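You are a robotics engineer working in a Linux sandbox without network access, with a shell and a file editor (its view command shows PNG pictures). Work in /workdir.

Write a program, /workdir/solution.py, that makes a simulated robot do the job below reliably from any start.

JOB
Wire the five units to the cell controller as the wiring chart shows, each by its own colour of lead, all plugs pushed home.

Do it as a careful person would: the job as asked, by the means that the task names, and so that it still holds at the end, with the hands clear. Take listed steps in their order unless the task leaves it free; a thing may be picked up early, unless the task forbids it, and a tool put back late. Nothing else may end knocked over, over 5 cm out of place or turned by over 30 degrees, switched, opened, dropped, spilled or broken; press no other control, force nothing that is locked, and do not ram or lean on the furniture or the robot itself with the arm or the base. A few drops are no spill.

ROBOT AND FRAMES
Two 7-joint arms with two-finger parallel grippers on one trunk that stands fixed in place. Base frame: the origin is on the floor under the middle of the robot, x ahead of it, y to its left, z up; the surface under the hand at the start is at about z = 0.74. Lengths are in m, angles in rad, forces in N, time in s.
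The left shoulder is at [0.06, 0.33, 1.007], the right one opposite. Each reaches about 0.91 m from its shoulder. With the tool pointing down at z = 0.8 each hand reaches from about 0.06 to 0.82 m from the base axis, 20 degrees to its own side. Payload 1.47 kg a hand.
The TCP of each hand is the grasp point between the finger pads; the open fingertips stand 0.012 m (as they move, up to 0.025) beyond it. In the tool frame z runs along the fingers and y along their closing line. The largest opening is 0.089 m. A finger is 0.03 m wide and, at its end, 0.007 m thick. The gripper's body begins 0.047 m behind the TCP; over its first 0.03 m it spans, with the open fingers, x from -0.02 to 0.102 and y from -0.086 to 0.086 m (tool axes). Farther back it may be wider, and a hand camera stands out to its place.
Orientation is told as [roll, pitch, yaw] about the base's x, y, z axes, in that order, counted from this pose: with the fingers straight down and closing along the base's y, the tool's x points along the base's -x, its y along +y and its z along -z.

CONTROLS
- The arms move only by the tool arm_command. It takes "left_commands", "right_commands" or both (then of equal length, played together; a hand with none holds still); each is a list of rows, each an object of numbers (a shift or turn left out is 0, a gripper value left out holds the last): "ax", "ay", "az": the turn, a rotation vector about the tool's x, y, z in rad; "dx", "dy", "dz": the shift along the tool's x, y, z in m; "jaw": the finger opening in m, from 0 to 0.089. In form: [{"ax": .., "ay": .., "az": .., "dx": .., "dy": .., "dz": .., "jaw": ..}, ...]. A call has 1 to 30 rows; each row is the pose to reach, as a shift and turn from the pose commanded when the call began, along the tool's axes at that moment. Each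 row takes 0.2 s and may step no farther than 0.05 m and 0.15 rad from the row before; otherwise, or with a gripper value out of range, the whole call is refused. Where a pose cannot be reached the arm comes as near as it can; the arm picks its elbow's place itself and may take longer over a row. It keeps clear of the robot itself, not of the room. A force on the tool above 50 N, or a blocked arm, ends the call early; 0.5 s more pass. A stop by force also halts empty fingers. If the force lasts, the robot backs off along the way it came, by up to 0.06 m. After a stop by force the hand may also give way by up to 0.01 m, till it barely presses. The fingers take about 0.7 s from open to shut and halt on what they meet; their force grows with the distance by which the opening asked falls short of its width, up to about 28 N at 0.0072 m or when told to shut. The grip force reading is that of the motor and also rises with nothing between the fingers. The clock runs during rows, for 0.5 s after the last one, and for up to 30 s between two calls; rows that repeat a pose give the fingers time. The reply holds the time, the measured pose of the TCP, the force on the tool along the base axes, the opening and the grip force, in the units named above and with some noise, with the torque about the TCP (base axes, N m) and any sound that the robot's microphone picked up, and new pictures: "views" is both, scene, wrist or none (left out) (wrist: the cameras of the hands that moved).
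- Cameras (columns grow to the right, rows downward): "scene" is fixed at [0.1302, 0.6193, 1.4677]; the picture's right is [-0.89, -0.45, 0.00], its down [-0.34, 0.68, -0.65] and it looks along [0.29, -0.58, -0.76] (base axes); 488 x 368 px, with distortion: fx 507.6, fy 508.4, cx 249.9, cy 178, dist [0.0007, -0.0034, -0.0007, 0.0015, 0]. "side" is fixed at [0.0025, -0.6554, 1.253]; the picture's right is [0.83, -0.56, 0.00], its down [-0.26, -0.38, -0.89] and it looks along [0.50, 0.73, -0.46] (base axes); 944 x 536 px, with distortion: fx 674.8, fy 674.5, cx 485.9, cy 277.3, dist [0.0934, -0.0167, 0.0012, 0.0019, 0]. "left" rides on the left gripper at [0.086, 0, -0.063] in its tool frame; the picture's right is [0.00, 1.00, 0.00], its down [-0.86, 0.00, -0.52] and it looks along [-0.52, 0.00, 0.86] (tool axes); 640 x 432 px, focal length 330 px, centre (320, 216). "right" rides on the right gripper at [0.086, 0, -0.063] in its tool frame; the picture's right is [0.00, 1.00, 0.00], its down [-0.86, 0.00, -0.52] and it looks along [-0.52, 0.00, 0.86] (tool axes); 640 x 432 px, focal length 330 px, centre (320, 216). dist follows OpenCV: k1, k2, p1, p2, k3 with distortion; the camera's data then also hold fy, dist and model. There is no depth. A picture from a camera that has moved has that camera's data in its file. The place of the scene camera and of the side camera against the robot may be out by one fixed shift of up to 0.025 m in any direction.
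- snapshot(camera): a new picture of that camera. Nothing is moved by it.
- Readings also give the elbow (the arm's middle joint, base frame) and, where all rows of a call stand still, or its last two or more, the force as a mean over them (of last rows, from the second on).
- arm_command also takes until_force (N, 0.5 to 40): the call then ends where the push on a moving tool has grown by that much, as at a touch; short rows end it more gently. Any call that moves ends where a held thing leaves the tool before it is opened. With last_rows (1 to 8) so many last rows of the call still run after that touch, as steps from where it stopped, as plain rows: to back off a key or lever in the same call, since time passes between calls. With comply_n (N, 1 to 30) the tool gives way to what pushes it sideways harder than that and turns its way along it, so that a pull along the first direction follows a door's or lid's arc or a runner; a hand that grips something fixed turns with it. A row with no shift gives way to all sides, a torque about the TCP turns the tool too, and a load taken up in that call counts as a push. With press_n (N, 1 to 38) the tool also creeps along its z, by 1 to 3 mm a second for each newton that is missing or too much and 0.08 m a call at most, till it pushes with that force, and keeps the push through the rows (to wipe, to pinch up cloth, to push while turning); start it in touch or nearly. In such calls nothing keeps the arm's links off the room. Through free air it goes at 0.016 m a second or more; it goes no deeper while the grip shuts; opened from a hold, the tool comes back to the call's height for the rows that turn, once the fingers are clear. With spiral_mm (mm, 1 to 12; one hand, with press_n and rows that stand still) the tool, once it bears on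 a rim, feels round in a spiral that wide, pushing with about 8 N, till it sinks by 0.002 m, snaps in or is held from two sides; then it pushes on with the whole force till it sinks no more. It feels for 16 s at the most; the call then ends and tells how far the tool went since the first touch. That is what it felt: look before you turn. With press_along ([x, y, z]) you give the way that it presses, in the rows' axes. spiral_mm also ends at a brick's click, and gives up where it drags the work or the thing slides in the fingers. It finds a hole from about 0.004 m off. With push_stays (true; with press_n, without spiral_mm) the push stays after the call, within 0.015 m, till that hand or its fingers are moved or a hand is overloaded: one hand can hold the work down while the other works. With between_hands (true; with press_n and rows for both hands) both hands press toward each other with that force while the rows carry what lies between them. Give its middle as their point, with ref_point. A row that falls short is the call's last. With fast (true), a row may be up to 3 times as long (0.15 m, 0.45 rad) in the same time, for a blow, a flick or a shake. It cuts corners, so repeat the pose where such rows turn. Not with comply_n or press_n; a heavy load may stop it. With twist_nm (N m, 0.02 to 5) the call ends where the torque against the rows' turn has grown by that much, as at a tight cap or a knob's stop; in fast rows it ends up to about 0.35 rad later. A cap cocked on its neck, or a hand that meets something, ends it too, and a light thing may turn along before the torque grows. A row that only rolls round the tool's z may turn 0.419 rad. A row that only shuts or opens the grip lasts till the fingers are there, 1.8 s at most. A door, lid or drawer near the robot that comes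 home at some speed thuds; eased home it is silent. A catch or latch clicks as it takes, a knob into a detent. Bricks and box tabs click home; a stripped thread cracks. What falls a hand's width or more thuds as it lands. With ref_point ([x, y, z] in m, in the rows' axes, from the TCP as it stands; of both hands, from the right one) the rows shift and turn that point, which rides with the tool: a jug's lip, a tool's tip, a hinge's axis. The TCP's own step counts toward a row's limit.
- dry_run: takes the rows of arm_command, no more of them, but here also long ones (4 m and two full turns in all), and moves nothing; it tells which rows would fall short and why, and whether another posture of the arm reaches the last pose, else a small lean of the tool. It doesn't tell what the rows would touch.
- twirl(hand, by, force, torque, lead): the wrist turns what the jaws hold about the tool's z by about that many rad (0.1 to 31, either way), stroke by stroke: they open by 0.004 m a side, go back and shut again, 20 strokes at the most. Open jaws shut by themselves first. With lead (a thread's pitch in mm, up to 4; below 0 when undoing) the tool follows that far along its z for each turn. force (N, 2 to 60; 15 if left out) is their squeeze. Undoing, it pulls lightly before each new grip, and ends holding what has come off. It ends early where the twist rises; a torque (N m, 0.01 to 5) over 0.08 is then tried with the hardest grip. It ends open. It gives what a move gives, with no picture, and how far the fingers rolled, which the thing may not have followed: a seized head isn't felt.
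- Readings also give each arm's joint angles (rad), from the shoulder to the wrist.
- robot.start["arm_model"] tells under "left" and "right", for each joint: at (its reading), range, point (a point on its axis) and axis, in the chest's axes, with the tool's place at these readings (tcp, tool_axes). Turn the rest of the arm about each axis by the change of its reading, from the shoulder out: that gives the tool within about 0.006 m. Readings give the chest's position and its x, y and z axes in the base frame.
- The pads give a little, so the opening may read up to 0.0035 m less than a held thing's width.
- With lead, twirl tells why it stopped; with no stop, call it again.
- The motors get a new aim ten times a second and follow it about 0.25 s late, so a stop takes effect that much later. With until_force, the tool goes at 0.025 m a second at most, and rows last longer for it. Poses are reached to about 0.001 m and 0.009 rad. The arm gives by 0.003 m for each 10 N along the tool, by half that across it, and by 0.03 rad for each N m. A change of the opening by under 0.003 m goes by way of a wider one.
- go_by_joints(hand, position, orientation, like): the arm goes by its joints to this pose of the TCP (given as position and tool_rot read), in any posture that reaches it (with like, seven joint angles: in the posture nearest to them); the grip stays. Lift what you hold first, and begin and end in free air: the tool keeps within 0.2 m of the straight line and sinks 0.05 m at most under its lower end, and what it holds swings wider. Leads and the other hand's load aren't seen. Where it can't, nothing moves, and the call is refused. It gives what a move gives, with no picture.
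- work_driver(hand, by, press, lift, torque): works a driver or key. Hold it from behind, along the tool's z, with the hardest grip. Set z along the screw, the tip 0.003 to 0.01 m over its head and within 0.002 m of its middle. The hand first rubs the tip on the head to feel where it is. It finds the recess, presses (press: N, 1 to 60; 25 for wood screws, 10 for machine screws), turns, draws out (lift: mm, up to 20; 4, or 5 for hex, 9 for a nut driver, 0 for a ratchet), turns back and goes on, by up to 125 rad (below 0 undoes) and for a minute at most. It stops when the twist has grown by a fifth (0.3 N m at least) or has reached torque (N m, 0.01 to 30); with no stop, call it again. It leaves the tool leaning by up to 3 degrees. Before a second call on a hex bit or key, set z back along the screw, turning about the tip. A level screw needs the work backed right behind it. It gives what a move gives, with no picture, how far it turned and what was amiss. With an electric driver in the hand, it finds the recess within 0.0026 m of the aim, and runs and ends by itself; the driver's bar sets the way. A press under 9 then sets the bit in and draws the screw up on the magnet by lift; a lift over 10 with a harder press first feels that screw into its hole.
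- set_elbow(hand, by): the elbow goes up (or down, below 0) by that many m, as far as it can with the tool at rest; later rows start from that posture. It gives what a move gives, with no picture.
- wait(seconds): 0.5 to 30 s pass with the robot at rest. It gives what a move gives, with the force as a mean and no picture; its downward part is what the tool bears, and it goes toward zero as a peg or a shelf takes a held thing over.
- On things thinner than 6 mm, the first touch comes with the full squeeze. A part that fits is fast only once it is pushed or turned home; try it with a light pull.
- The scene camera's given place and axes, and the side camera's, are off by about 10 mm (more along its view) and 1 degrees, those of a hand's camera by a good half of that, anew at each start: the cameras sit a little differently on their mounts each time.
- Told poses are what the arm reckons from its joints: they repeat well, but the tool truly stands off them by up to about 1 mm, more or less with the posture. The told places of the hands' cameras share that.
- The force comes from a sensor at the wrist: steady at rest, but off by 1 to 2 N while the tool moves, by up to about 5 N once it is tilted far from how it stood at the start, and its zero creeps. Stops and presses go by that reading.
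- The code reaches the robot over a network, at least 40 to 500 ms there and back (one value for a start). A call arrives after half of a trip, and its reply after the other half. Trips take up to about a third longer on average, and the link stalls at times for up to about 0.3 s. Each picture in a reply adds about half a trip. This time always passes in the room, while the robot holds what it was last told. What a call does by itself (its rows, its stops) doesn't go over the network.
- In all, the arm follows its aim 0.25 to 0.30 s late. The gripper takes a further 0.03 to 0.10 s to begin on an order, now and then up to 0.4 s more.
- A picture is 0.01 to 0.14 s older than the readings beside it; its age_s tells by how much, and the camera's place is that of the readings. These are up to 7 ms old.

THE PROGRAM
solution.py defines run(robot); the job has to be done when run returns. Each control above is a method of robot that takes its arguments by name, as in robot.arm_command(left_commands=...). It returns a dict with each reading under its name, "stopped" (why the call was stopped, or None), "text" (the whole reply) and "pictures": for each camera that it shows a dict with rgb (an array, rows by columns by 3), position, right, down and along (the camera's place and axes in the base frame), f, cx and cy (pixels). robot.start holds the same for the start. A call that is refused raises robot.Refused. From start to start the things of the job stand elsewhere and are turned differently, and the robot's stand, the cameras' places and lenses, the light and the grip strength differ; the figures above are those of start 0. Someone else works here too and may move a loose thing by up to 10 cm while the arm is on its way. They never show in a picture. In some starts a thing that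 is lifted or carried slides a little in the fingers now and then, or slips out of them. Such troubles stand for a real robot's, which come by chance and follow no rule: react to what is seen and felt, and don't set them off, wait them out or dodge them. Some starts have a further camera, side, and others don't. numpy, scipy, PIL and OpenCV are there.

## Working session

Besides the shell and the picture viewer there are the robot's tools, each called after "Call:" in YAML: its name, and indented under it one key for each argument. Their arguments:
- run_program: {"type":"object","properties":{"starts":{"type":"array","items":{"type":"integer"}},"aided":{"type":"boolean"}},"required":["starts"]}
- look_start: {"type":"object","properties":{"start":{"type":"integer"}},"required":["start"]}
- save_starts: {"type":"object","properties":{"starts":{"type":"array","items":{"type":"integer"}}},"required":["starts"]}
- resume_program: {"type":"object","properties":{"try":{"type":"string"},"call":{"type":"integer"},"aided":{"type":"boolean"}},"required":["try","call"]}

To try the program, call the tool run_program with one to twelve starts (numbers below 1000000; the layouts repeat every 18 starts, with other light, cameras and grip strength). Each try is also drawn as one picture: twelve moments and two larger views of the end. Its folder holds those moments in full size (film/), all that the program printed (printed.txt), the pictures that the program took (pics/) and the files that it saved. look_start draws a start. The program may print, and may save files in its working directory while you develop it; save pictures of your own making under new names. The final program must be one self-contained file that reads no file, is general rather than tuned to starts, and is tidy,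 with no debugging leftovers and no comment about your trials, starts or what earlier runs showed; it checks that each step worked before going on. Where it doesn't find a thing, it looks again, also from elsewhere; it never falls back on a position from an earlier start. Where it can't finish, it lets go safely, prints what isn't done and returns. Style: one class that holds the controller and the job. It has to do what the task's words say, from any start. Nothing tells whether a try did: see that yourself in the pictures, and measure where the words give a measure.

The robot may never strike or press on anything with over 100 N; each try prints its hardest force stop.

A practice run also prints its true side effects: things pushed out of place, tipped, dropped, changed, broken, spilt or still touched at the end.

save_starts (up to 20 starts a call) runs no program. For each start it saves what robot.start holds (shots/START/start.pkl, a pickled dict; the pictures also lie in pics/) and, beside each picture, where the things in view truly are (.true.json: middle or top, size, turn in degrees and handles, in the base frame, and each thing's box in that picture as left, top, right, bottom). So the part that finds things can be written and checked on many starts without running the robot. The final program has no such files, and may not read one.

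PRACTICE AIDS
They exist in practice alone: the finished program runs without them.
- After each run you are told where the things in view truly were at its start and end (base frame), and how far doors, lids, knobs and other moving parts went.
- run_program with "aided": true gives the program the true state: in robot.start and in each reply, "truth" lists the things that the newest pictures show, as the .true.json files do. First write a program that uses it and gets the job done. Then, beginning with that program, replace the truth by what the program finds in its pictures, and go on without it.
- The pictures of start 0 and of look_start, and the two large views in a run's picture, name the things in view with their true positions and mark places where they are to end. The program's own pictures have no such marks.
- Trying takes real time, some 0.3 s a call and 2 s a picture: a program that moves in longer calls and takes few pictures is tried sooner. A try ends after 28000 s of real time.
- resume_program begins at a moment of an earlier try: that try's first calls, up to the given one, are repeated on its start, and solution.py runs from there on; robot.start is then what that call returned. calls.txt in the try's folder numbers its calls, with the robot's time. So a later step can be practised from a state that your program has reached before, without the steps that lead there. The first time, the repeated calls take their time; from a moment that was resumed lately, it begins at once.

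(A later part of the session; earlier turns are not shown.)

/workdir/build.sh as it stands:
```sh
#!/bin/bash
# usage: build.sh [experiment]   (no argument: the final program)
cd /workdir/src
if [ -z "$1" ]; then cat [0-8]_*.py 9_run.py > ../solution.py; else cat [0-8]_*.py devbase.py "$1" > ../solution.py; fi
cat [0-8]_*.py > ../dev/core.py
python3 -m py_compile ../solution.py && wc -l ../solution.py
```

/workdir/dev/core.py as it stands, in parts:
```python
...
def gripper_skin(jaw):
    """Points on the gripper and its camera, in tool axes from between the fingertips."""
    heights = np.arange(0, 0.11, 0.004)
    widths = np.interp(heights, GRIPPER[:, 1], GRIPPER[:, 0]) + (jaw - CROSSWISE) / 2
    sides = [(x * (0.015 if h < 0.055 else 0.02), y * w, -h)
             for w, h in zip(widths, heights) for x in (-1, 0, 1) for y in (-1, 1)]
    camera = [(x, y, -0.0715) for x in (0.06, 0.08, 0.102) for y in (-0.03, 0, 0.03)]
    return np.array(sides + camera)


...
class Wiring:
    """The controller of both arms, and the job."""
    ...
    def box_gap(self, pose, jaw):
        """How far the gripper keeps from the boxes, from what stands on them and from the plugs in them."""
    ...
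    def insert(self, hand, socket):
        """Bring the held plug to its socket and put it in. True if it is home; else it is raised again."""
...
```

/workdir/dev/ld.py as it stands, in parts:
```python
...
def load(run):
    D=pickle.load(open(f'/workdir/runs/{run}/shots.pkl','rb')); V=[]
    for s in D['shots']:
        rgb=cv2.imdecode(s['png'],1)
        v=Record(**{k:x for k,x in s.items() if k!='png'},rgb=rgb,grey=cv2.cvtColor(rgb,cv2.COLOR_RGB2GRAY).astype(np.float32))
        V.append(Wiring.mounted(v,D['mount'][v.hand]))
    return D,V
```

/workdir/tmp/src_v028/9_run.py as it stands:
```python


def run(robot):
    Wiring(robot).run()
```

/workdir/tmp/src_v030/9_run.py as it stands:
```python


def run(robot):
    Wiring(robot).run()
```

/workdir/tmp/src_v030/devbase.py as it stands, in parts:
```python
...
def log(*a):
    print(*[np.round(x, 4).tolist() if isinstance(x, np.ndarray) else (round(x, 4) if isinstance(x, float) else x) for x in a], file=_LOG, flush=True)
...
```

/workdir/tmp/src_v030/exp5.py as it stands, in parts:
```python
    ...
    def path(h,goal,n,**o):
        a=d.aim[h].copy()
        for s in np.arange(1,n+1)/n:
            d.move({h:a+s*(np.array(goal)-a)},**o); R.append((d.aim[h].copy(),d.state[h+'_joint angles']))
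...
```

View /workdir/tmp/b.png

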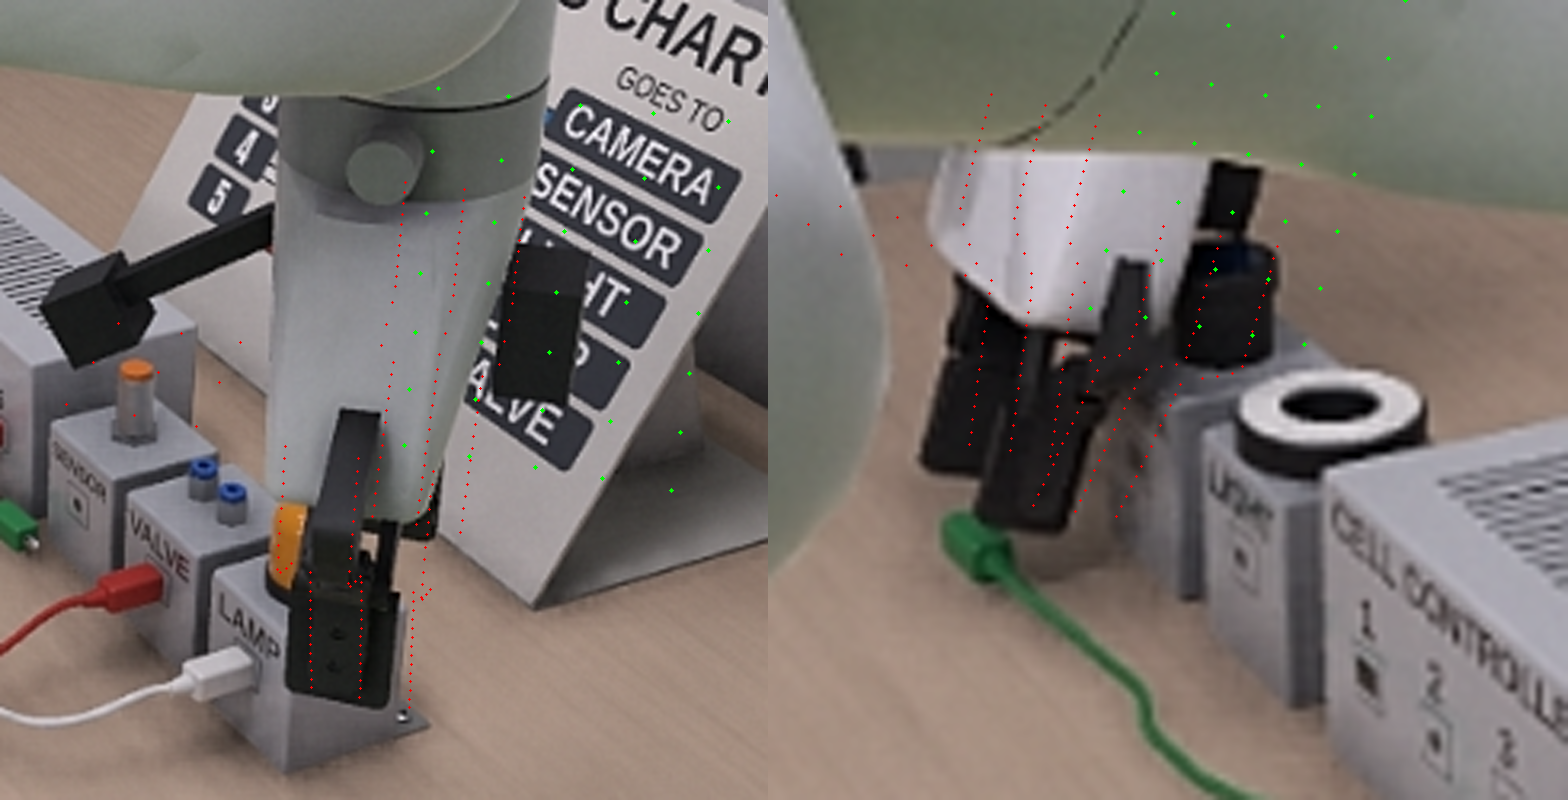

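```bash
cd /workdir && python3 - <<'E'
p='src/0_head.py'; s=open(p).read()
old='''    return np.array(sides + camera)
'''
new='''    back = [(x, y, -0.112) for x in (-0.04, -0.06) for y in (-0.02, 0, 0.02)]
    return np.array(sides + camera + back)
'''
assert old in s
s=s.replace(old,new).replace('"""Points on the gripper and its camera, in tool axes from between the fingertips."""','"""Points on the gripper, its camera and the block at its back, in tool axes from between the fingertips."""')
open(p,'w').write(s)
E
./build.sh && python3 - <<'E'
import sys,glob,re,pickle,numpy as np
sys.path.insert(0,'/workdir/dev')
import core
from core import *
new=core.gripper_skin
n=0
for d in sorted(glob.glob('/workdir/runs/0[123]*')):
    try: L=open(d+'/log.txt').read().split('\n'); D=pickle.load(open(d+'/shots.pkl','rb'))
    except Exception: continue
    if len(D['sockets'])!=10 or int(d.split('/')[-1][:3])<18: continue
    w=Wiring.__new__(Wiring); w.sockets=[Record(at=a,is_port=2<=i<=6,filled=False) for i,(a,f) in enumerate(D['sockets'])]
    for i,l in enumerate(L):
        if l.startswith('=='): step=l
        if l.startswith('  TAKE'):
            m=re.search(r'[lr]\(([^|]*)\|([^)]*)\)',L[i-1])
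            if not m: continue
            pose=np.array((m[1]+' '+m[2]).split(),float); n+=1
            core.gripper_skin=lambda j:new(j)[-6:]; g=w.box_gap(pose,0.03)
            if g<0.0055: print(d.split('/')[-1],step[3:60],l.split()[2],'back gap %.1f'%(g*1000),pose[3:])
print(n)
E
```

```text
1257 ../solution.py
018_start2015 t305 shift green left end roll -0 lean 0.35 cost 0.12 g(4 False back gap -7.5 [-0.    0.35  0.02]
019_start2016 t119 wire red left side roll 0 lean 0.00 cost 0.00 r(107, True back gap 5.0 [-0.   -0.   -0.47]
032_start535553 t257 shift green left end roll -0 lean 0.35 cost 0.12 g(4 False back gap -6.6 [-0.01  0.34  0.02]
1219
```

```bash
cd /workdir && ./build.sh && python3 dev/lint.py | grep -v nodoc; mkdir -p tmp/src_v034; cp src/*.py tmp/src_v034/; cp solution.py tmp/final_v034.py; grep -nE "open\(|pickle|truth|import " solution.py
```

```text
1257 ../solution.py
[]
7:import collections
8:import functools
9:import itertools
10:from types import SimpleNamespace as Record
12:import cv2
13:import numpy as np
14:from scipy import ndimage
15:from scipy.optimize import least_squares, linear_sum_assignment
16:from scipy.spatial import cKDTree
17:from scipy.spatial.transform import Rotation
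```

Call:
run_program:
  starts: [600011,700001,26267,500016,500020,500014,500008,492272,95665,739743,174506,340497]

```text
start 600011: the program ran to its end; ended at 660 s after 337 calls; force stops 0; side effects: none; picture: runs/034_start600011/film.png
truly, at the start (base frame, m): blue lead middle [0.281, 0.184, 0.743]; blue plug middle [0.302, 0.399, 0.747], turned -5.0 degrees; blue plug middle [0.263, -0.032, 0.747], turned 176.0 degrees; yellow lead middle [0.295, 0.047, 0.743]; yellow plug middle [0.311, 0.261, 0.747], turned -3.0 degrees; yellow plug middle [0.275, -0.167, 0.747], turned 175.0 degrees; green lead middle [0.475, 0.132, 0.743]; green plug middle [0.458, 0.346, 0.747], turned 1.0 degrees; green plug middle [0.491, -0.082, 0.747], turned -176.0 degrees; red lead middle [0.387, 0.122, 0.743]; red plug middle [0.376, 0.336, 0.747], turned 3.0 degrees; red plug middle [0.398, -0.093, 0.747], turned -178.0 degrees; white lead middle [0.418, 0.045, 0.744]; white plug middle [0.488, 0.247, 0.748], turned -22.0 degrees; white plug middle [0.373, -0.164, 0.747], turned 171.0 degrees; wiring chart middle [0.784, -0.047, 0.873], turned -91.0 degrees
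truly, at the end (base frame, m): blue lead middle [0.383, 0.234, 0.762]; blue plug middle [0.491, 0.32, 0.781], turned -90.0 degrees; blue plug middle [0.491, 0.142, 0.781], turned -90.0 degrees; yellow lead middle [0.384, 0.145, 0.762]; yellow plug middle [0.489, 0.235, 0.781], turned -90.0 degrees; yellow plug middle [0.489, 0.05, 0.781], turned -90.0 degrees; green lead middle [0.388, -0.013, 0.766]; green plug middle [0.489, 0.096, 0.781], turned -91.0 degrees; green plug middle [0.49, -0.125, 0.781], turned -90.0 degrees; red lead middle [0.381, -0.118, 0.761]; red plug middle [0.49, -0.042, 0.78], turned -90.0 degrees; red plug middle [0.49, -0.2, 0.78], turned -90.0 degrees; white lead middle [0.401, -0.136, 0.767]; white plug middle [0.489, 0.004, 0.781], turned -90.0 degrees; white plug middle [0.49, -0.275, 0.781], turned -90.0 degrees
All leads are wired as the chart shows.

start 700001: the program ran to its end; ended at 680 s after 380 calls; force stops 0; side effects: none; picture: runs/034_start700001/film.png
truly, at the start (base frame, m): blue lead middle [0.281, 0.184, 0.743]; blue plug middle [0.302, 0.399, 0.747], turned -5.0 degrees; blue plug middle [0.263, -0.032, 0.747], turned 176.0 degrees; yellow lead middle [0.295, 0.047, 0.743]; yellow plug middle [0.311, 0.261, 0.747], turned -3.0 degrees; yellow plug middle [0.275, -0.167, 0.747], turned 175.0 degrees; green lead middle [0.475, 0.132, 0.743]; green plug middle [0.458, 0.346, 0.747], turned 1.0 degrees; green plug middle [0.491, -0.082, 0.747], turned -176.0 degrees; red lead middle [0.387, 0.122, 0.743]; red plug middle [0.376, 0.336, 0.747], turned 3.0 degrees; red plug middle [0.398, -0.093, 0.747], turned -178.0 degrees; white lead middle [0.418, 0.045, 0.744]; white plug middle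 [0.488, 0.247, 0.748], turned -22.0 degrees; white plug middle [0.373, -0.164, 0.747], turned 171.0 degrees; wiring chart middle [0.784, -0.047, 0.873], turned -91.0 degrees
truly, at the end (base frame, m): blue lead middle [0.383, 0.233, 0.762]; blue plug middle [0.491, 0.32, 0.781], turned -90.0 degrees; blue plug middle [0.491, 0.142, 0.781], turned -89.0 degrees; yellow lead middle [0.384, 0.144, 0.763]; yellow plug middle [0.489, 0.235, 0.781], turned -90.0 degrees; yellow plug middle [0.489, 0.05, 0.781], turned -89.0 degrees; green lead middle [0.387, -0.013, 0.766]; green plug middle [0.489, 0.096, 0.781], turned -90.0 degrees; green plug middle [0.49, -0.125, 0.78], turned -90.0 degrees; red lead middle [0.381, -0.118, 0.761]; red plug middle [0.489, -0.042, 0.78], turned -90.0 degrees; red plug middle [0.49, -0.2, 0.78], turned -90.0 degrees; white lead middle [0.401, -0.136, 0.767]; white plug middle [0.489, 0.004, 0.781], turned -90.0 degrees; white plug middle [0.489, -0.275, 0.781], turned -90.0 degrees
A blue plug is pushed again.
All leads are wired as the chart shows.

start 26267: the program ran to its end; ended at 730 s after 393 calls; force stops 0; side effects: none; picture: runs/034_start26267/film.png
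truly, at the start (base frame, m): blue lead middle [0.266, -0.085, 0.743]; blue plug middle [0.254, 0.131, 0.747], turned 2.0 degrees; blue plug middle [0.276, -0.301, 0.747], turned -177.0 degrees; yellow lead middle [0.286, 0.114, 0.743]; yellow plug middle [0.316, 0.326, 0.747], turned -8.0 degrees; yellow plug middle [0.252, -0.099, 0.747], turned 168.0 degrees; green lead middle [0.362, 0.11, 0.745]; green plug middle [0.396, 0.321, 0.747], turned -6.0 degrees; green plug middle [0.296, -0.092, 0.748], turned 154.0 degrees; red lead middle [0.328, 0.027, 0.743]; red plug middle [0.335, 0.239, 0.747], turned -10.0 degrees; red plug middle [0.334, -0.186, 0.747], turned 175.0 degrees; white lead middle [0.401, -0.064, 0.743]; white plug middle [0.384, 0.15, 0.747], turned 5.0 degrees; white plug middle [0.418, -0.278, 0.747], turned -175.0 degrees; wiring chart middle [0.698, -0.123, 0.873], turned -88.0 degrees
truly, at the end (base frame, m): blue lead middle [0.333, 0.183, 0.762]; blue plug middle [0.441, 0.27, 0.781], turned -90.0 degrees; blue plug middle [0.441, 0.092, 0.78], turned -90.0 degrees; yellow lead middle [0.334, 0.095, 0.761]; yellow plug middle [0.439, 0.185, 0.781], turned -90.0 degrees; yellow plug middle [0.44, 0.0, 0.78], turned -90.0 degrees; green lead middle [0.338, -0.063, 0.764]; green plug middle [0.439, 0.046, 0.781], turned -90.0 degrees; green plug middle [0.44, -0.175, 0.78], turned -90.0 degrees; red lead middle [0.331, -0.168, 0.76]; red plug middle [0.44, -0.092, 0.78], turned -90.0 degrees; red plug middle [0.44, -0.25, 0.78], turned -90.0 degrees; white lead middle [0.352, -0.186, 0.763]; white plug middle [0.439, -0.046, 0.781], turned -90.0 degrees; white plug middle [0.44, -0.325, 0.781], turned -90.0 degrees
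All leads are wired as the chart shows.

start 500016: the program ran to its end; ended at 929 s after 519 calls; force stops 0; side effects: none; picture: runs/034_start500016/film.png
truly, at the start (base frame, m): blue lead middle [0.212, 0.087, 0.743]; blue plug middle [0.214, 0.303, 0.747], turned -1.0 degrees; blue plug middle [0.21, -0.13, 0.747], turned 179.0 degrees; yellow lead middle [0.405, 0.081, 0.743]; yellow plug middle [0.371, 0.293, 0.747], turned 13.0 degrees; yellow plug middle [0.44, -0.131, 0.747], turned -169.0 degrees; green lead middle [0.358, -0.004, 0.747]; green plug middle [0.44, 0.194, 0.747], turned -23.0 degrees; green plug middle [0.312, -0.211, 0.747], turned 177.0 degrees; red lead middle [0.351, -0.102, 0.743]; red plug middle [0.365, 0.11, 0.747], turned -9.0 degrees; red plug middle [0.345, -0.316, 0.747], turned 176.0 degrees; white lead middle [0.391, -0.012, 0.744]; white plug middle [0.409, 0.2, 0.748], turned -17.0 degrees; white plug middle [0.395, -0.226, 0.747], turned 177.0 degrees
truly, at the end (base frame, m): blue lead middle [0.333, 0.183, 0.762]; blue plug middle [0.441, 0.27, 0.78], turned -90.0 degrees; blue plug middle [0.441, 0.092, 0.781], turned -90.0 degrees; yellow lead middle [0.334, 0.095, 0.761]; yellow plug middle [0.439, 0.185, 0.781], turned -90.0 degrees; yellow plug middle [0.44, 0.0, 0.78], turned -90.0 degrees; green lead middle [0.339, -0.063, 0.761]; green plug middle [0.439, 0.046, 0.781], turned -90.0 degrees; green plug middle [0.439, -0.175, 0.781], turned -89.0 degrees; red lead middle [0.331, -0.168, 0.762]; red plug middle [0.439, -0.092, 0.781], turned -90.0 degrees; red plug middle [0.439, -0.25, 0.781], turned -89.0 degrees; white lead middle [0.353, -0.187, 0.759]; white plug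 middle [0.44, -0.046, 0.78], turned -90.0 degrees; white plug middle [0.439, -0.325, 0.779], turned -90.0 degrees
All leads are wired as the chart shows.

start 500020: the program ran to its end; ended at 734 s after 385 calls; force stops 0; side effects: none; picture: runs/034_start500020/film.png
truly, at the start (base frame, m): blue lead middle [0.217, 0.026, 0.743]; blue plug middle [0.216, 0.243, 0.747], turned 0.0 degrees; blue plug middle [0.218, -0.19, 0.747], turned -180.0 degrees; yellow lead middle [0.28, -0.088, 0.745]; yellow plug middle [0.238, 0.121, 0.747], turned 15.0 degrees; yellow plug middle [0.271, -0.297, 0.747], turned 163.0 degrees; green lead middle [0.283, 0.02, 0.743]; green plug middle [0.307, 0.233, 0.747], turned -6.0 degrees; green plug middle [0.251, -0.191, 0.747], turned 173.0 degrees; red lead middle [0.364, -0.133, 0.743]; red plug middle [0.367, 0.082, 0.747], turned -1.0 degrees; red plug middle [0.361, -0.348, 0.747], turned 179.0 degrees; white lead middle [0.4, -0.063, 0.743]; white plug middle [0.386, 0.151, 0.747], turned 4.0 degrees; white plug middle [0.414, -0.277, 0.747], turned -176.0 degrees; wiring chart middle [0.714, -0.01, 0.873], turned -77.0 degrees
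truly, at the end (base frame, m): blue lead middle [0.333, 0.183, 0.762]; blue plug middle [0.441, 0.27, 0.78], turned -90.0 degrees; blue plug middle [0.441, 0.092, 0.781], turned -90.0 degrees; yellow lead middle [0.334, 0.095, 0.762]; yellow plug middle [0.439, 0.185, 0.781], turned -90.0 degrees; yellow plug middle [0.439, 0.0, 0.781], turned -90.0 degrees; green lead middle [0.338, -0.063, 0.765]; green plug middle [0.439, 0.046, 0.781], turned -90.0 degrees; green plug middle [0.44, -0.175, 0.78], turned -90.0 degrees; red lead middle [0.331, -0.167, 0.761]; red plug middle [0.44, -0.092, 0.78], turned -90.0 degrees; red plug middle [0.44, -0.25, 0.781], turned -90.0 degrees; white lead middle [0.351, -0.185, 0.765]; white plug middle [0.439, -0.046, 0.781], turned -89.0 degrees; white plug middle [0.44, -0.325, 0.78], turned -90.0 degrees
All leads are wired as the chart shows.

start 500014: the program ran to its end; ended at 781 s after 440 calls; force stops 0; side effects: none; picture: runs/034_start500014/film.png
truly, at the start (base frame, m): blue lead middle [0.372, 0.113, 0.743]; blue plug middle [0.392, 0.329, 0.747], turned -5.0 degrees; blue plug middle [0.352, -0.103, 0.747], turned 175.0 degrees; yellow lead middle [0.41, -0.129, 0.743]; yellow plug middle [0.366, 0.082, 0.747], turned 12.0 degrees; yellow plug middle [0.453, -0.339, 0.747], turned -168.0 degrees; green lead middle [0.506, 0.116, 0.744]; green plug middle [0.495, 0.331, 0.747], turned 3.0 degrees; green plug middle [0.514, -0.098, 0.75], turned -179.0 degrees; red lead middle [0.534, 0.01, 0.743]; red plug middle [0.532, 0.226, 0.747], turned 0.0 degrees; red plug middle [0.535, -0.205, 0.747], turned 179.0 degrees; white lead middle [0.499, -0.07, 0.743]; white plug middle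 [0.478, 0.144, 0.747], turned 5.0 degrees; white plug middle [0.519, -0.284, 0.747], turned -175.0 degrees
truly, at the end (base frame, m): blue lead middle [0.433, 0.183, 0.763]; blue plug middle [0.541, 0.27, 0.781], turned -90.0 degrees; blue plug middle [0.541, 0.092, 0.78], turned -90.0 degrees; yellow lead middle [0.434, 0.095, 0.761]; yellow plug middle [0.539, 0.185, 0.781], turned -90.0 degrees; yellow plug middle [0.54, 0.0, 0.781], turned -90.0 degrees; green lead middle [0.438, -0.064, 0.763]; green plug middle [0.539, 0.046, 0.781], turned -90.0 degrees; green plug middle [0.54, -0.175, 0.78], turned -90.0 degrees; red lead middle [0.431, -0.166, 0.76]; red plug middle [0.538, -0.092, 0.78], turned -90.0 degrees; red plug middle [0.54, -0.25, 0.781], turned -90.0 degrees; white lead middle [0.45, -0.187, 0.768]; white plug middle [0.539, -0.046, 0.781], turned -90.0 degrees; white plug middle [0.54, -0.325, 0.78], turned -90.0 degrees
All leads are wired as the chart shows.

start 500008: the program ran to its end; ended at 705 s after 368 calls; force stops 0; side effects: none; picture: runs/034_start500008/film.png
truly, at the start (base frame, m): blue lead middle [0.324, -0.003, 0.743]; blue plug middle [0.331, 0.214, 0.747], turned -2.0 degrees; blue plug middle [0.317, -0.219, 0.747], turned 178.0 degrees; yellow lead middle [0.364, -0.012, 0.743]; yellow plug middle [0.368, 0.203, 0.747], turned -1.0 degrees; yellow plug middle [0.36, -0.226, 0.747], turned 179.0 degrees; green lead middle [0.53, 0.087, 0.743]; green plug middle [0.522, 0.302, 0.747], turned 2.0 degrees; green plug middle [0.539, -0.127, 0.747], turned -178.0 degrees; red lead middle [0.486, -0.132, 0.743]; red plug middle [0.419, 0.072, 0.747], turned 23.0 degrees; red plug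 middle [0.53, -0.342, 0.747], turned -170.0 degrees; white lead middle [0.488, -0.018, 0.743]; white plug middle [0.439, 0.191, 0.747], turned 14.0 degrees; white plug middle [0.542, -0.226, 0.747], turned -166.0 degrees; wiring chart middle [0.822, 0.072, 0.873], turned -86.0 degrees
truly, at the end (base frame, m): blue lead middle [0.433, 0.135, 0.762]; blue plug middle [0.541, 0.22, 0.78], turned -90.0 degrees; blue plug middle [0.541, 0.042, 0.78], turned -90.0 degrees; yellow lead middle [0.475, -0.013, 0.77]; yellow plug middle [0.539, 0.134, 0.78], turned -86.0 degrees; yellow plug middle [0.539, -0.051, 0.78], turned -87.0 degrees; green lead middle [0.439, -0.113, 0.76]; green plug middle [0.539, -0.004, 0.78], turned -90.0 degrees; green plug middle [0.54, -0.225, 0.78], turned -90.0 degrees; red lead middle [0.45, -0.197, 0.767]; red plug middle [0.54, -0.141, 0.78], turned -92.0 degrees; red plug middle [0.54, -0.3, 0.781], turned -90.0 degrees; white lead middle [0.453, -0.237, 0.76]; white plug middle [0.539, -0.096, 0.78], turned -89.0 degrees; white plug middle [0.54, -0.375, 0.781], turned -90.0 degrees
All leads are wired as the chart shows.

start 492272: the program ran to its end; ended at 602 s after 356 calls; force stops 0; side effects: none; picture: runs/034_start492272/film.png
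truly, at the start (base frame, m): blue lead middle [0.232, 0.096, 0.743]; blue plug middle [0.248, 0.312, 0.747], turned -4.0 degrees; blue plug middle [0.216, -0.12, 0.747], turned 176.0 degrees; yellow lead middle [0.346, 0.084, 0.745]; yellow plug middle [0.395, 0.294, 0.747], turned -13.0 degrees; yellow plug middle [0.283, -0.12, 0.747], turned 159.0 degrees; green lead middle [0.313, -0.01, 0.743]; green plug middle [0.32, 0.202, 0.747], turned -8.0 degrees; green plug middle [0.302, -0.222, 0.747], turned 169.0 degrees; red lead middle [0.425, -0.148, 0.743]; red plug middle [0.439, 0.066, 0.747], turned -4.0 degrees; red plug middle [0.41, -0.362, 0.747], turned 176.0 degrees; white lead middle [0.391, -0.033, 0.743]; white plug middle [0.389, 0.182, 0.747], turned 1.0 degrees; white plug middle [0.393, -0.248, 0.747], turned -179.0 degrees
truly, at the end (base frame, m): blue lead middle [0.333, 0.183, 0.762]; blue plug middle [0.441, 0.27, 0.781], turned -90.0 degrees; blue plug middle [0.441, 0.092, 0.78], turned -90.0 degrees; yellow lead middle [0.334, 0.096, 0.761]; yellow plug middle [0.439, 0.185, 0.781], turned -90.0 degrees; yellow plug middle [0.439, 0.0, 0.781], turned -90.0 degrees; green lead middle [0.337, -0.062, 0.768]; green plug middle [0.439, 0.046, 0.781], turned -90.0 degrees; green plug middle [0.439, -0.175, 0.781], turned -90.0 degrees; red lead middle [0.336, -0.169, 0.761]; red plug middle [0.439, -0.092, 0.781], turned -90.0 degrees; red plug middle [0.44, -0.25, 0.78], turned -90.0 degrees; white lead middle [0.35, -0.186, 0.765]; white plug middle [0.439, -0.046, 0.78], turned -89.0 degrees; white plug middle [0.44, -0.324, 0.78], turned -92.0 degrees
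All leads are wired as the chart shows.

start 95665: the program ran to its end; ended at 703 s after 410 calls; force stops 0; side effects: none; picture: runs/034_start95665/film.png
truly, at the start (base frame, m): blue lead middle [0.224, 0.092, 0.743]; blue plug middle [0.221, 0.308, 0.747], turned 1.0 degrees; blue plug middle [0.226, -0.125, 0.747], turned -179.0 degrees; yellow lead middle [0.269, 0.017, 0.743]; yellow plug middle [0.26, 0.231, 0.747], turned 3.0 degrees; yellow plug middle [0.279, -0.198, 0.747], turned -177.0 degrees; green lead middle [0.33, 0.139, 0.743]; green plug middle [0.332, 0.354, 0.747], turned 0.0 degrees; green plug middle [0.328, -0.075, 0.747], turned 180.0 degrees; red lead middle [0.425, -0.016, 0.743]; red plug middle [0.43, 0.199, 0.747], turned -2.0 degrees; red plug middle [0.411, -0.23, 0.747], turned 177.0 degrees; white lead middle [0.407, 0.131, 0.743]; white plug middle [0.403, 0.346, 0.747], turned 2.0 degrees; white plug middle [0.412, -0.083, 0.747], turned -176.0 degrees; wiring chart middle [0.721, 0.182, 0.873], turned -82.0 degrees
truly, at the end (base frame, m): blue lead middle [0.333, 0.283, 0.762]; blue plug middle [0.441, 0.37, 0.781], turned -90.0 degrees; blue plug middle [0.441, 0.192, 0.781], turned -90.0 degrees; yellow lead middle [0.334, 0.194, 0.761]; yellow plug middle [0.44, 0.285, 0.78], turned -90.0 degrees; yellow plug middle [0.439, 0.1, 0.781], turned -89.0 degrees; green lead middle [0.338, 0.037, 0.765]; green plug middle [0.44, 0.146, 0.78], turned -90.0 degrees; green plug middle [0.439, -0.075, 0.781], turned -89.0 degrees; red lead middle [0.338, -0.048, 0.76]; red plug middle [0.439, 0.008, 0.78], turned -91.0 degrees; red plug middle [0.44, -0.15, 0.78], turned -91.0 degrees;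 white lead middle [0.351, -0.087, 0.764]; white plug middle [0.44, 0.054, 0.78], turned -90.0 degrees; white plug middle [0.44, -0.225, 0.78], turned -90.0 degrees
All leads are wired as the chart shows.

start 739743: the program ran to its end; ended at 658 s after 393 calls; force stops 0; side effects: none; picture: runs/034_start739743/film.png
truly, at the start (base frame, m): blue lead middle [0.236, 0.075, 0.743]; blue plug middle [0.24, 0.291, 0.747], turned -1.0 degrees; blue plug middle [0.231, -0.142, 0.747], turned 179.0 degrees; yellow lead middle [0.29, 0.036, 0.743]; yellow plug middle [0.297, 0.251, 0.747], turned -1.0 degrees; yellow plug middle [0.286, -0.179, 0.747], turned 178.0 degrees; green lead middle [0.325, 0.203, 0.743]; green plug middle [0.332, 0.417, 0.747], turned -3.0 degrees; green plug middle [0.342, -0.011, 0.747], turned -170.0 degrees; red lead middle [0.425, 0.181, 0.743]; red plug middle [0.435, 0.396, 0.747], turned -3.0 degrees; red plug middle [0.414, -0.033, 0.747], turned 177.0 degrees; white lead middle [0.374, 0.016, 0.743]; white plug middle [0.407, 0.228, 0.747], turned -9.0 degrees; white plug middle [0.341, -0.196, 0.747], turned 171.0 degrees; wiring chart middle [0.756, 0.103, 0.873], turned -94.0 degrees
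truly, at the end (base frame, m): blue lead middle [0.333, 0.283, 0.763]; blue plug middle [0.441, 0.37, 0.781], turned -90.0 degrees; blue plug middle [0.441, 0.192, 0.781], turned -90.0 degrees; yellow lead middle [0.334, 0.195, 0.762]; yellow plug middle [0.439, 0.285, 0.781], turned -90.0 degrees; yellow plug middle [0.439, 0.1, 0.781], turned -90.0 degrees; green lead middle [0.34, 0.04, 0.764]; green plug middle [0.44, 0.146, 0.78], turned -90.0 degrees; green plug middle [0.439, -0.075, 0.781], turned -90.0 degrees; red lead middle [0.336, -0.073, 0.76]; red plug middle [0.439, 0.008, 0.781], turned -91.0 degrees; red plug middle [0.44, -0.15, 0.781], turned -90.0 degrees; white lead middle [0.351, -0.086, 0.763]; white plug middle [0.439, 0.054, 0.78], turned -89.0 degrees; white plug middle [0.439, -0.224, 0.78], turned -92.0 degrees
All leads are wired as the chart shows.

start 174506: the program ran to its end; ended at 904 s after 418 calls; force stops 0; side effects: none; picture: runs/034_start174506/film.png
truly, at the start (base frame, m): blue lead middle [0.244, -0.087, 0.745]; blue plug middle [0.262, 0.128, 0.748], turned -5.0 degrees; blue plug middle [0.232, -0.303, 0.747], turned 177.0 degrees; yellow lead middle [0.254, 0.046, 0.743]; yellow plug middle [0.248, 0.26, 0.747], turned 2.0 degrees; yellow plug middle [0.261, -0.168, 0.747], turned -179.0 degrees; green lead middle [0.323, 0.099, 0.743]; green plug middle [0.333, 0.311, 0.747], turned -14.0 degrees; green plug middle [0.333, -0.115, 0.747], turned 178.0 degrees; red lead middle [0.44, -0.115, 0.743]; red plug middle [0.447, 0.1, 0.747], turned -2.0 degrees; red plug middle [0.433, -0.329, 0.747], turned 178.0 degrees; white lead middle [0.385, 0.017, 0.743]; white plug middle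 [0.359, 0.23, 0.747], turned 3.0 degrees; white plug middle [0.421, -0.195, 0.747], turned -170.0 degrees; wiring chart middle [0.69, 0.092, 0.873], turned -86.0 degrees
truly, at the end (base frame, m): blue lead middle [0.333, 0.184, 0.761]; blue plug middle [0.441, 0.27, 0.78], turned -90.0 degrees; blue plug middle [0.441, 0.092, 0.78], turned -90.0 degrees; yellow lead middle [0.334, 0.095, 0.763]; yellow plug middle [0.44, 0.185, 0.78], turned -90.0 degrees; yellow plug middle [0.44, 0.0, 0.78], turned -90.0 degrees; green lead middle [0.338, -0.063, 0.764]; green plug middle [0.439, 0.046, 0.781], turned -90.0 degrees; green plug middle [0.44, -0.175, 0.78], turned -90.0 degrees; red lead middle [0.335, -0.182, 0.76]; red plug middle [0.44, -0.092, 0.781], turned -90.0 degrees; red plug middle [0.44, -0.25, 0.78], turned -90.0 degrees; white lead middle [0.35, -0.186, 0.768]; white plug middle [0.439, -0.046, 0.781], turned -90.0 degrees; white plug middle [0.44, -0.325, 0.781], turned -90.0 degrees
All leads are wired as the chart shows.

start 340497: the program ran to its end; ended at 574 s after 325 calls; force stops 0; side effects: none; picture: runs/034_start340497/film.png
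truly, at the start (base frame, m): blue lead middle [0.27, 0.124, 0.743]; blue plug middle [0.305, 0.337, 0.747], turned -9.0 degrees; blue plug middle [0.236, -0.089, 0.747], turned 175.0 degrees; yellow lead middle [0.245, -0.083, 0.745]; yellow plug middle [0.212, 0.127, 0.747], turned 20.0 degrees; yellow plug middle [0.238, -0.297, 0.747], turned 176.0 degrees; green lead middle [0.417, -0.065, 0.743]; green plug middle [0.436, 0.149, 0.747], turned -4.0 degrees; green plug middle [0.397, -0.279, 0.747], turned 179.0 degrees; red lead middle [0.355, 0.061, 0.743]; red plug middle [0.363, 0.276, 0.747], turned -2.0 degrees; red plug middle [0.347, -0.153, 0.747], turned 178.0 degrees; white lead middle [0.404, -0.122, 0.745]; white plug middle [0.384, 0.09, 0.747], turned -2.0 degrees; white plug middle [0.445, -0.333, 0.747], turned -169.0 degrees; wiring chart middle [0.706, 0.019, 0.873], turned -83.0 degrees
truly, at the end (base frame, m): blue lead middle [0.333, 0.185, 0.763]; blue plug middle [0.441, 0.27, 0.781], turned -90.0 degrees; blue plug middle [0.441, 0.092, 0.781], turned -90.0 degrees; yellow lead middle [0.334, 0.095, 0.762]; yellow plug middle [0.439, 0.185, 0.781], turned -90.0 degrees; yellow plug middle [0.439, 0.0, 0.781], turned -90.0 degrees; green lead middle [0.339, -0.061, 0.76]; green plug middle [0.439, 0.046, 0.781], turned -90.0 degrees; green plug middle [0.44, -0.175, 0.781], turned -90.0 degrees; red lead middle [0.334, -0.167, 0.762]; red plug middle [0.439, -0.092, 0.781], turned -90.0 degrees; red plug middle [0.44, -0.25, 0.781], turned -90.0 degrees; white lead middle [0.35, -0.185, 0.765]; white plug middle [0.439, -0.046, 0.78], turned -89.0 degrees; white plug middle [0.439, -0.324, 0.78], turned -92.0 degrees
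A blue plug is pushed again.
All leads are wired as the chart shows.
```

```bash
cd /workdir && ls runs/034_start500014/film; ls runs/034_start500014/pics | tail -12; python3 - <<'E'
import cv2,glob,json,numpy as np,sys
fs=sorted(glob.glob('runs/034_start500014/pics/*.png'))[-6:]
out=[]
for f in fs:
    J=json.load(open(f[:-3]+'json')); R=np.array([J['right'],J['down'],J['along']])
    q=R@(np.array([0.545,-0.075,0.78])-J['position']); p=J['f']*q[:2]/q[2]+[J['cx'],J['cy']]
    if 60<p[0]<580 and 40<p[1]<392:
        a=cv2.getRectSubPix(cv2.imread(f),(200,130),tuple(map(float,p))); out.append(cv2.resize(a,None,fx=4,fy=4,interpolation=cv2.INTER_CUBIC))
print(len(out))
while len(out)%2: out.append(out[0]*0)
cv2.imwrite('tmp/b.png',np.vstack([np.hstack(out[i:i+2]) for i in range(0,min(4,len(out)),2)]))
E
```

```text
00_0s.png
01_35s.png
02_77s.png
03_101s.png
04_135s.png
05_171s.png
06_246s.png
07_305s.png
08_389s.png
09_488s.png
10_672s.png
11_781s.png
481_left.json
481_left.png
482_right.json
482_right.png
484_left.json
484_left.png
485_right.json
485_right.png
487_left.json
487_left.png
488_right.json
488_right.png
4
```

View /workdir/tmp/b.png

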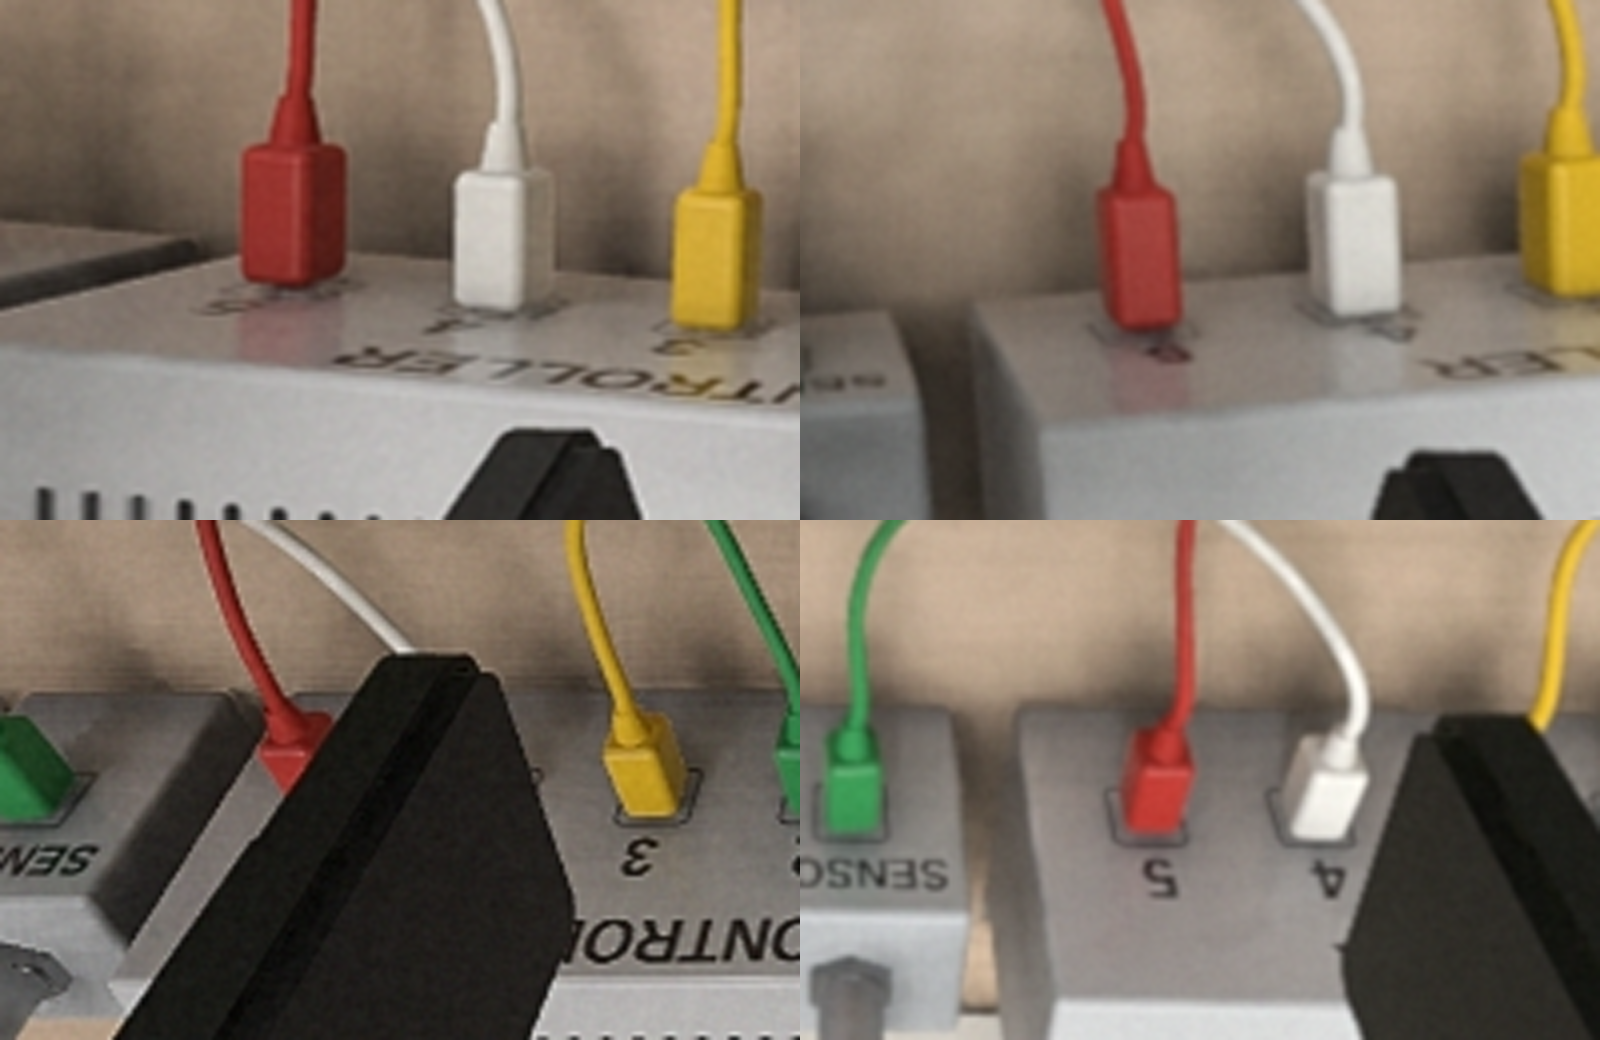

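```bash
cd /workdir && python3 - <<'E'
import glob,pickle,numpy as np,collections
first=[];last=[];big=[]
for d in sorted(glob.glob('runs/02[4689]*')+glob.glob('runs/032*')):
    try: D=pickle.load(open(d+'/shots.pkl','rb'))
    except Exception: continue
    if len(D['sockets'])!=10: continue
    face=0.455+0.05*round((D['sockets'][4][0][0]-0.455)/0.05)
    H=collections.defaultdict(list)
    for s in D['shots']:
        if s['tag']!='look': continue
        for t in s['truth'] or []:
            c=t['centre']
            if 'plug' in t['name'] and c[2]>0.775 and c[0]>face-0.025:
                k=int(np.argmin([abs(a[1]-c[1]) for a,f in D['sockets']]))
                g=round((face-0.015-c[0])*1000+(1 if 'blue' in t['name'] else 0),2)
                if not H[k] or H[k][-1][1]!=g: H[k].append((s['n'],g))
    for k,h in H.items():
        first.append(h[0][1]); last.append(h[-1][1])
        if max(g for _,g in h)>1.25: big.append((d[5:],k,h))
print(t)
print(len(first),collections.Counter(np.round(first,1).tolist()).most_common(),collections.Counter(np.round(last,1).tolist()).most_common())
for b in big: print(b)
E
```

```text
{'name': 'white plug', 'centre': [0.44, -0.325, 0.78], 'size': [0.015, 0.015, 0.05], 'yaw': -90.0, 'tilt': 89, 'foot_top_z': [0.772, 0.788]}
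416 [(0.0, 230), (1.0, 183), (5.0, 2), (6.0, 1)] [(0.0, 222), (1.0, 192), (2.0, 2)]
('026_start8101', 9, [(204, 5.0), (227, 0.0)])
('026_start8102', 6, [(180, 0.0), (760, 1.0), (863, 2.0), (967, 0.0), (1007, 1.0), (1325, 2.0)])
('026_start8102', 8, [(180, 0.0), (824, 1.0), (1076, 0.0), (1239, 2.0), (1283, 0.0), (1325, 1.0)])
('026_start8102', 3, [(226, 1.0), (675, 3.0), (698, 1.0), (1239, 2.0)])
('026_start8102', 5, [(325, 1.0), (675, 3.0), (720, 1.0), (1176, 2.0), (1239, 3.0), (1261, 0.0), (1325, 1.0)])
('026_start8102', 9, [(325, 0.0), (377, 1.0), (404, 2.0), (510, 3.0), (598, 0.0), (625, 1.0), (653, 2.0), (782, 0.0), (824, 1.0), (945, 2.0), (1030, 0.0), (1176, 1.0)])
('026_start8103', 5, [(229, 0.0), (456, 1.0), (531, 2.0), (554, 1.0), (627, 2.0), (698, 0.0), (745, 1.0), (794, 2.0), (845, 0.0), (941, 1.0), (980, 2.0), (1002, 0.0), (1089, 1.0), (1127, 2.0), (1149, 1.0), (1188, 4.0), (1211, 0.0), (1252, 5.0), (1275, 1.0)])
('026_start8103', 9, [(229, 0.0), (256, 1.0), (484, 2.0), (650, 0.0), (676, 1.0), (772, 2.0), (1025, 0.0)])
('026_start8103', 6, [(304, 0.0), (456, 1.0), (867, 2.0), (1048, 0.0)])
('029_start9101', 9, [(258, 6.0), (280, 0.0), (353, 1.0)])
('029_start9106', 9, [(132, 5.0), (155, 0.0)])
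```

```bash
cd /workdir && cmp solution.py tmp/final_v034.py && echo same && wc -l solution.py && grep -n "open(\|np.load\|pickle\|imread\|imwrite\|truth" solution.py | head; python3 -m py_compile solution.py && echo compiles
```

```text
same
1257 solution.py
compiles
```

```bash
cd /workdir && grep -n "def check_seat" -A 75 solution.py
```

```text
765:    def check_seat(views, lead, socket):
766-        """See whether a plug is still in its socket. It is proud if it did not snap in or is seen to stand out."""
767-        socket.plug = plug = fit_plug(views, lead.colour, lead.flat, np.r_[seat(socket), 0, 0, 0],
768-                                      [0.004, 0.001, 0.001, 0, 0.05, 0.05])
769-        socket.filled = plug.match > 0.5 if plug else all(match_socket(view, socket.at).score < 0.8 for view in views)
770-        socket.proud = False
771-        if plug and socket.filled:
772-            gap = seat(socket)[0] - plug.at[0] + 0.001 * lead.flat
773-            socket.least_gap = min(socket.least_gap, gap)
774-            socket.proud = not socket.snapped or gap > socket.least_gap + 0.0018
775-        if not socket.proud:
776-            socket.pushes = 0
777-
778-    def drop_pins(self):
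779-        """Take the other leads' metal pins, which look white, out of the white lead's trace."""
780-        pins = [plug.at + 0.021 * turn(*plug.pose[3:])[:, 0]
781-                for lead in self.leads if lead.colour != "white" for plug in lead.loose]
782-        for lead in self.leads:
783-            if lead.colour == "white":
784-                lead.trace = lead.trace[clearance(np.reshape(pins, (-1, 3)), lead.trace) > 0.013]
785-
786-    def find_crossings(self, views):
787-        """Note which loose lead lies across which: the upper one's colour fills a gap in the lower one."""
788-        colours = [lead.colour for lead in self.leads if not lead.anchored]
789-        votes = collections.Counter()
790-        for view, lower in itertools.product(views, colours):
791-            gaps = [gap for gap in find_gaps(view.cover[lower] > 0.3) if view.bare[gap].sum() < 0.3 * gap.sum()]
792-            votes.update((upper, lower) for upper in colours
793-                         if upper != lower and any(view.cover[upper][gap].mean() > 0.2 for gap in gaps))
794-        self.crossings = {pair for pair, count in votes.items() if count > len(views) / 3}
795-
796-    def obstacles(self, lead):
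797-        """Points of the other leads: cables that hang from sockets, loose plugs, and cables that lie flat."""
798-        others = [each for each in self.leads if each is not lead]
799-        groups = {"hanging": [each.trace for each in others if each.anchored],
800-                  "plugs": [solid for each in others for plug in each.loose
801-                            for solid in placed_solids(plug.flat, plug.pose)[:3]],
802-                  "lying": [each.trace for each in others if not each.anchored]}
803-        return Record(**{name: np.vstack([np.empty((0, 3))] + group) for name, group in groups.items()})
804-
805-    # ---------------------------------------------------------------- grasping
806-
807-    def box_gap(self, pose, jaw):
808-        """How far the gripper keeps from the boxes, from what stands on them and from the plugs in them."""
809-        points = pose[:3] + gripper_skin(jaw) @ tool_axes(pose).T
810-        gaps = []
811-        for socket in self.sockets:
812-            x, y, z = (points - socket.at * [1, 1, 0] - TABLE * UP).T
813-            blocks = (CONTROLLER if socket.is_port else UNIT) + SEATED_PLUG * int(socket.filled)
814-            gaps += [np.max([front - x, np.abs(y) - half, z - top], 0).min() for front, half, top in blocks]
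815-        return min(gaps)
816-
817-    @staticmethod
818-    def wrist_gap(hand, tips, angles):
819-        """How far the wrist keeps from the ends of its reach and of its twist, with the fingertips at these places."""
820-        arm = tips + WRIST * turn(*angles)[:, 2] - SHOULDER * [1, HANDS[hand], 1]
821-        distance = np.linalg.norm(arm, axis=-1)
822-        twist = HANDS[hand] * (angles[2] - np.arctan2(arm[..., 1], arm[..., 0]))
823-        return np.min([distance - REACH[0], REACH[1] - distance,
824-                       0.06 * (twist - TWIST[0]), 0.06 * (TWIST[1] - twist)], 0)
825-
826-    def rated(self, hand, lead, room, grasps):
827-        """Those grasps that can be made, each with the trouble that it may give added to its cost.
828-
829-        They should keep that much room from the boxes, and more where one has failed before.
830-        """
831-        obstacles = self.obstacles(lead)
832-        possible = []
833-        for grasp in grasps:
834-            grasp.pose[:3] -= tool_axes(grasp.pose) @ grasp.offset
835-            gap, reach = self.box_gap(grasp.pose, grasp.jaw), self.wrist_gap(hand, grasp.pose[:3], grasp.pose[3:])
836-            misses = sum(jaw == grasp.jaw and np.linalg.norm(grasp.plug.at - place) < 0.015
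837-                         for place, jaw in self.misses)
838-            grasp.cost += 60 * lack(gap, room + 0.002 * misses) + 8 * lack(reach, 0.01) + 0.35 * misses
839-            axis = grasp.plug.at + np.outer(np.linspace(-0.026, 0.026, 27), turn(*grasp.plug.pose[3:])[:, 0])
840-            raised = np.r_[obstacles.hanging, obstacles.lying[clearance(axis, obstacles.lying) < 0.003]]
```

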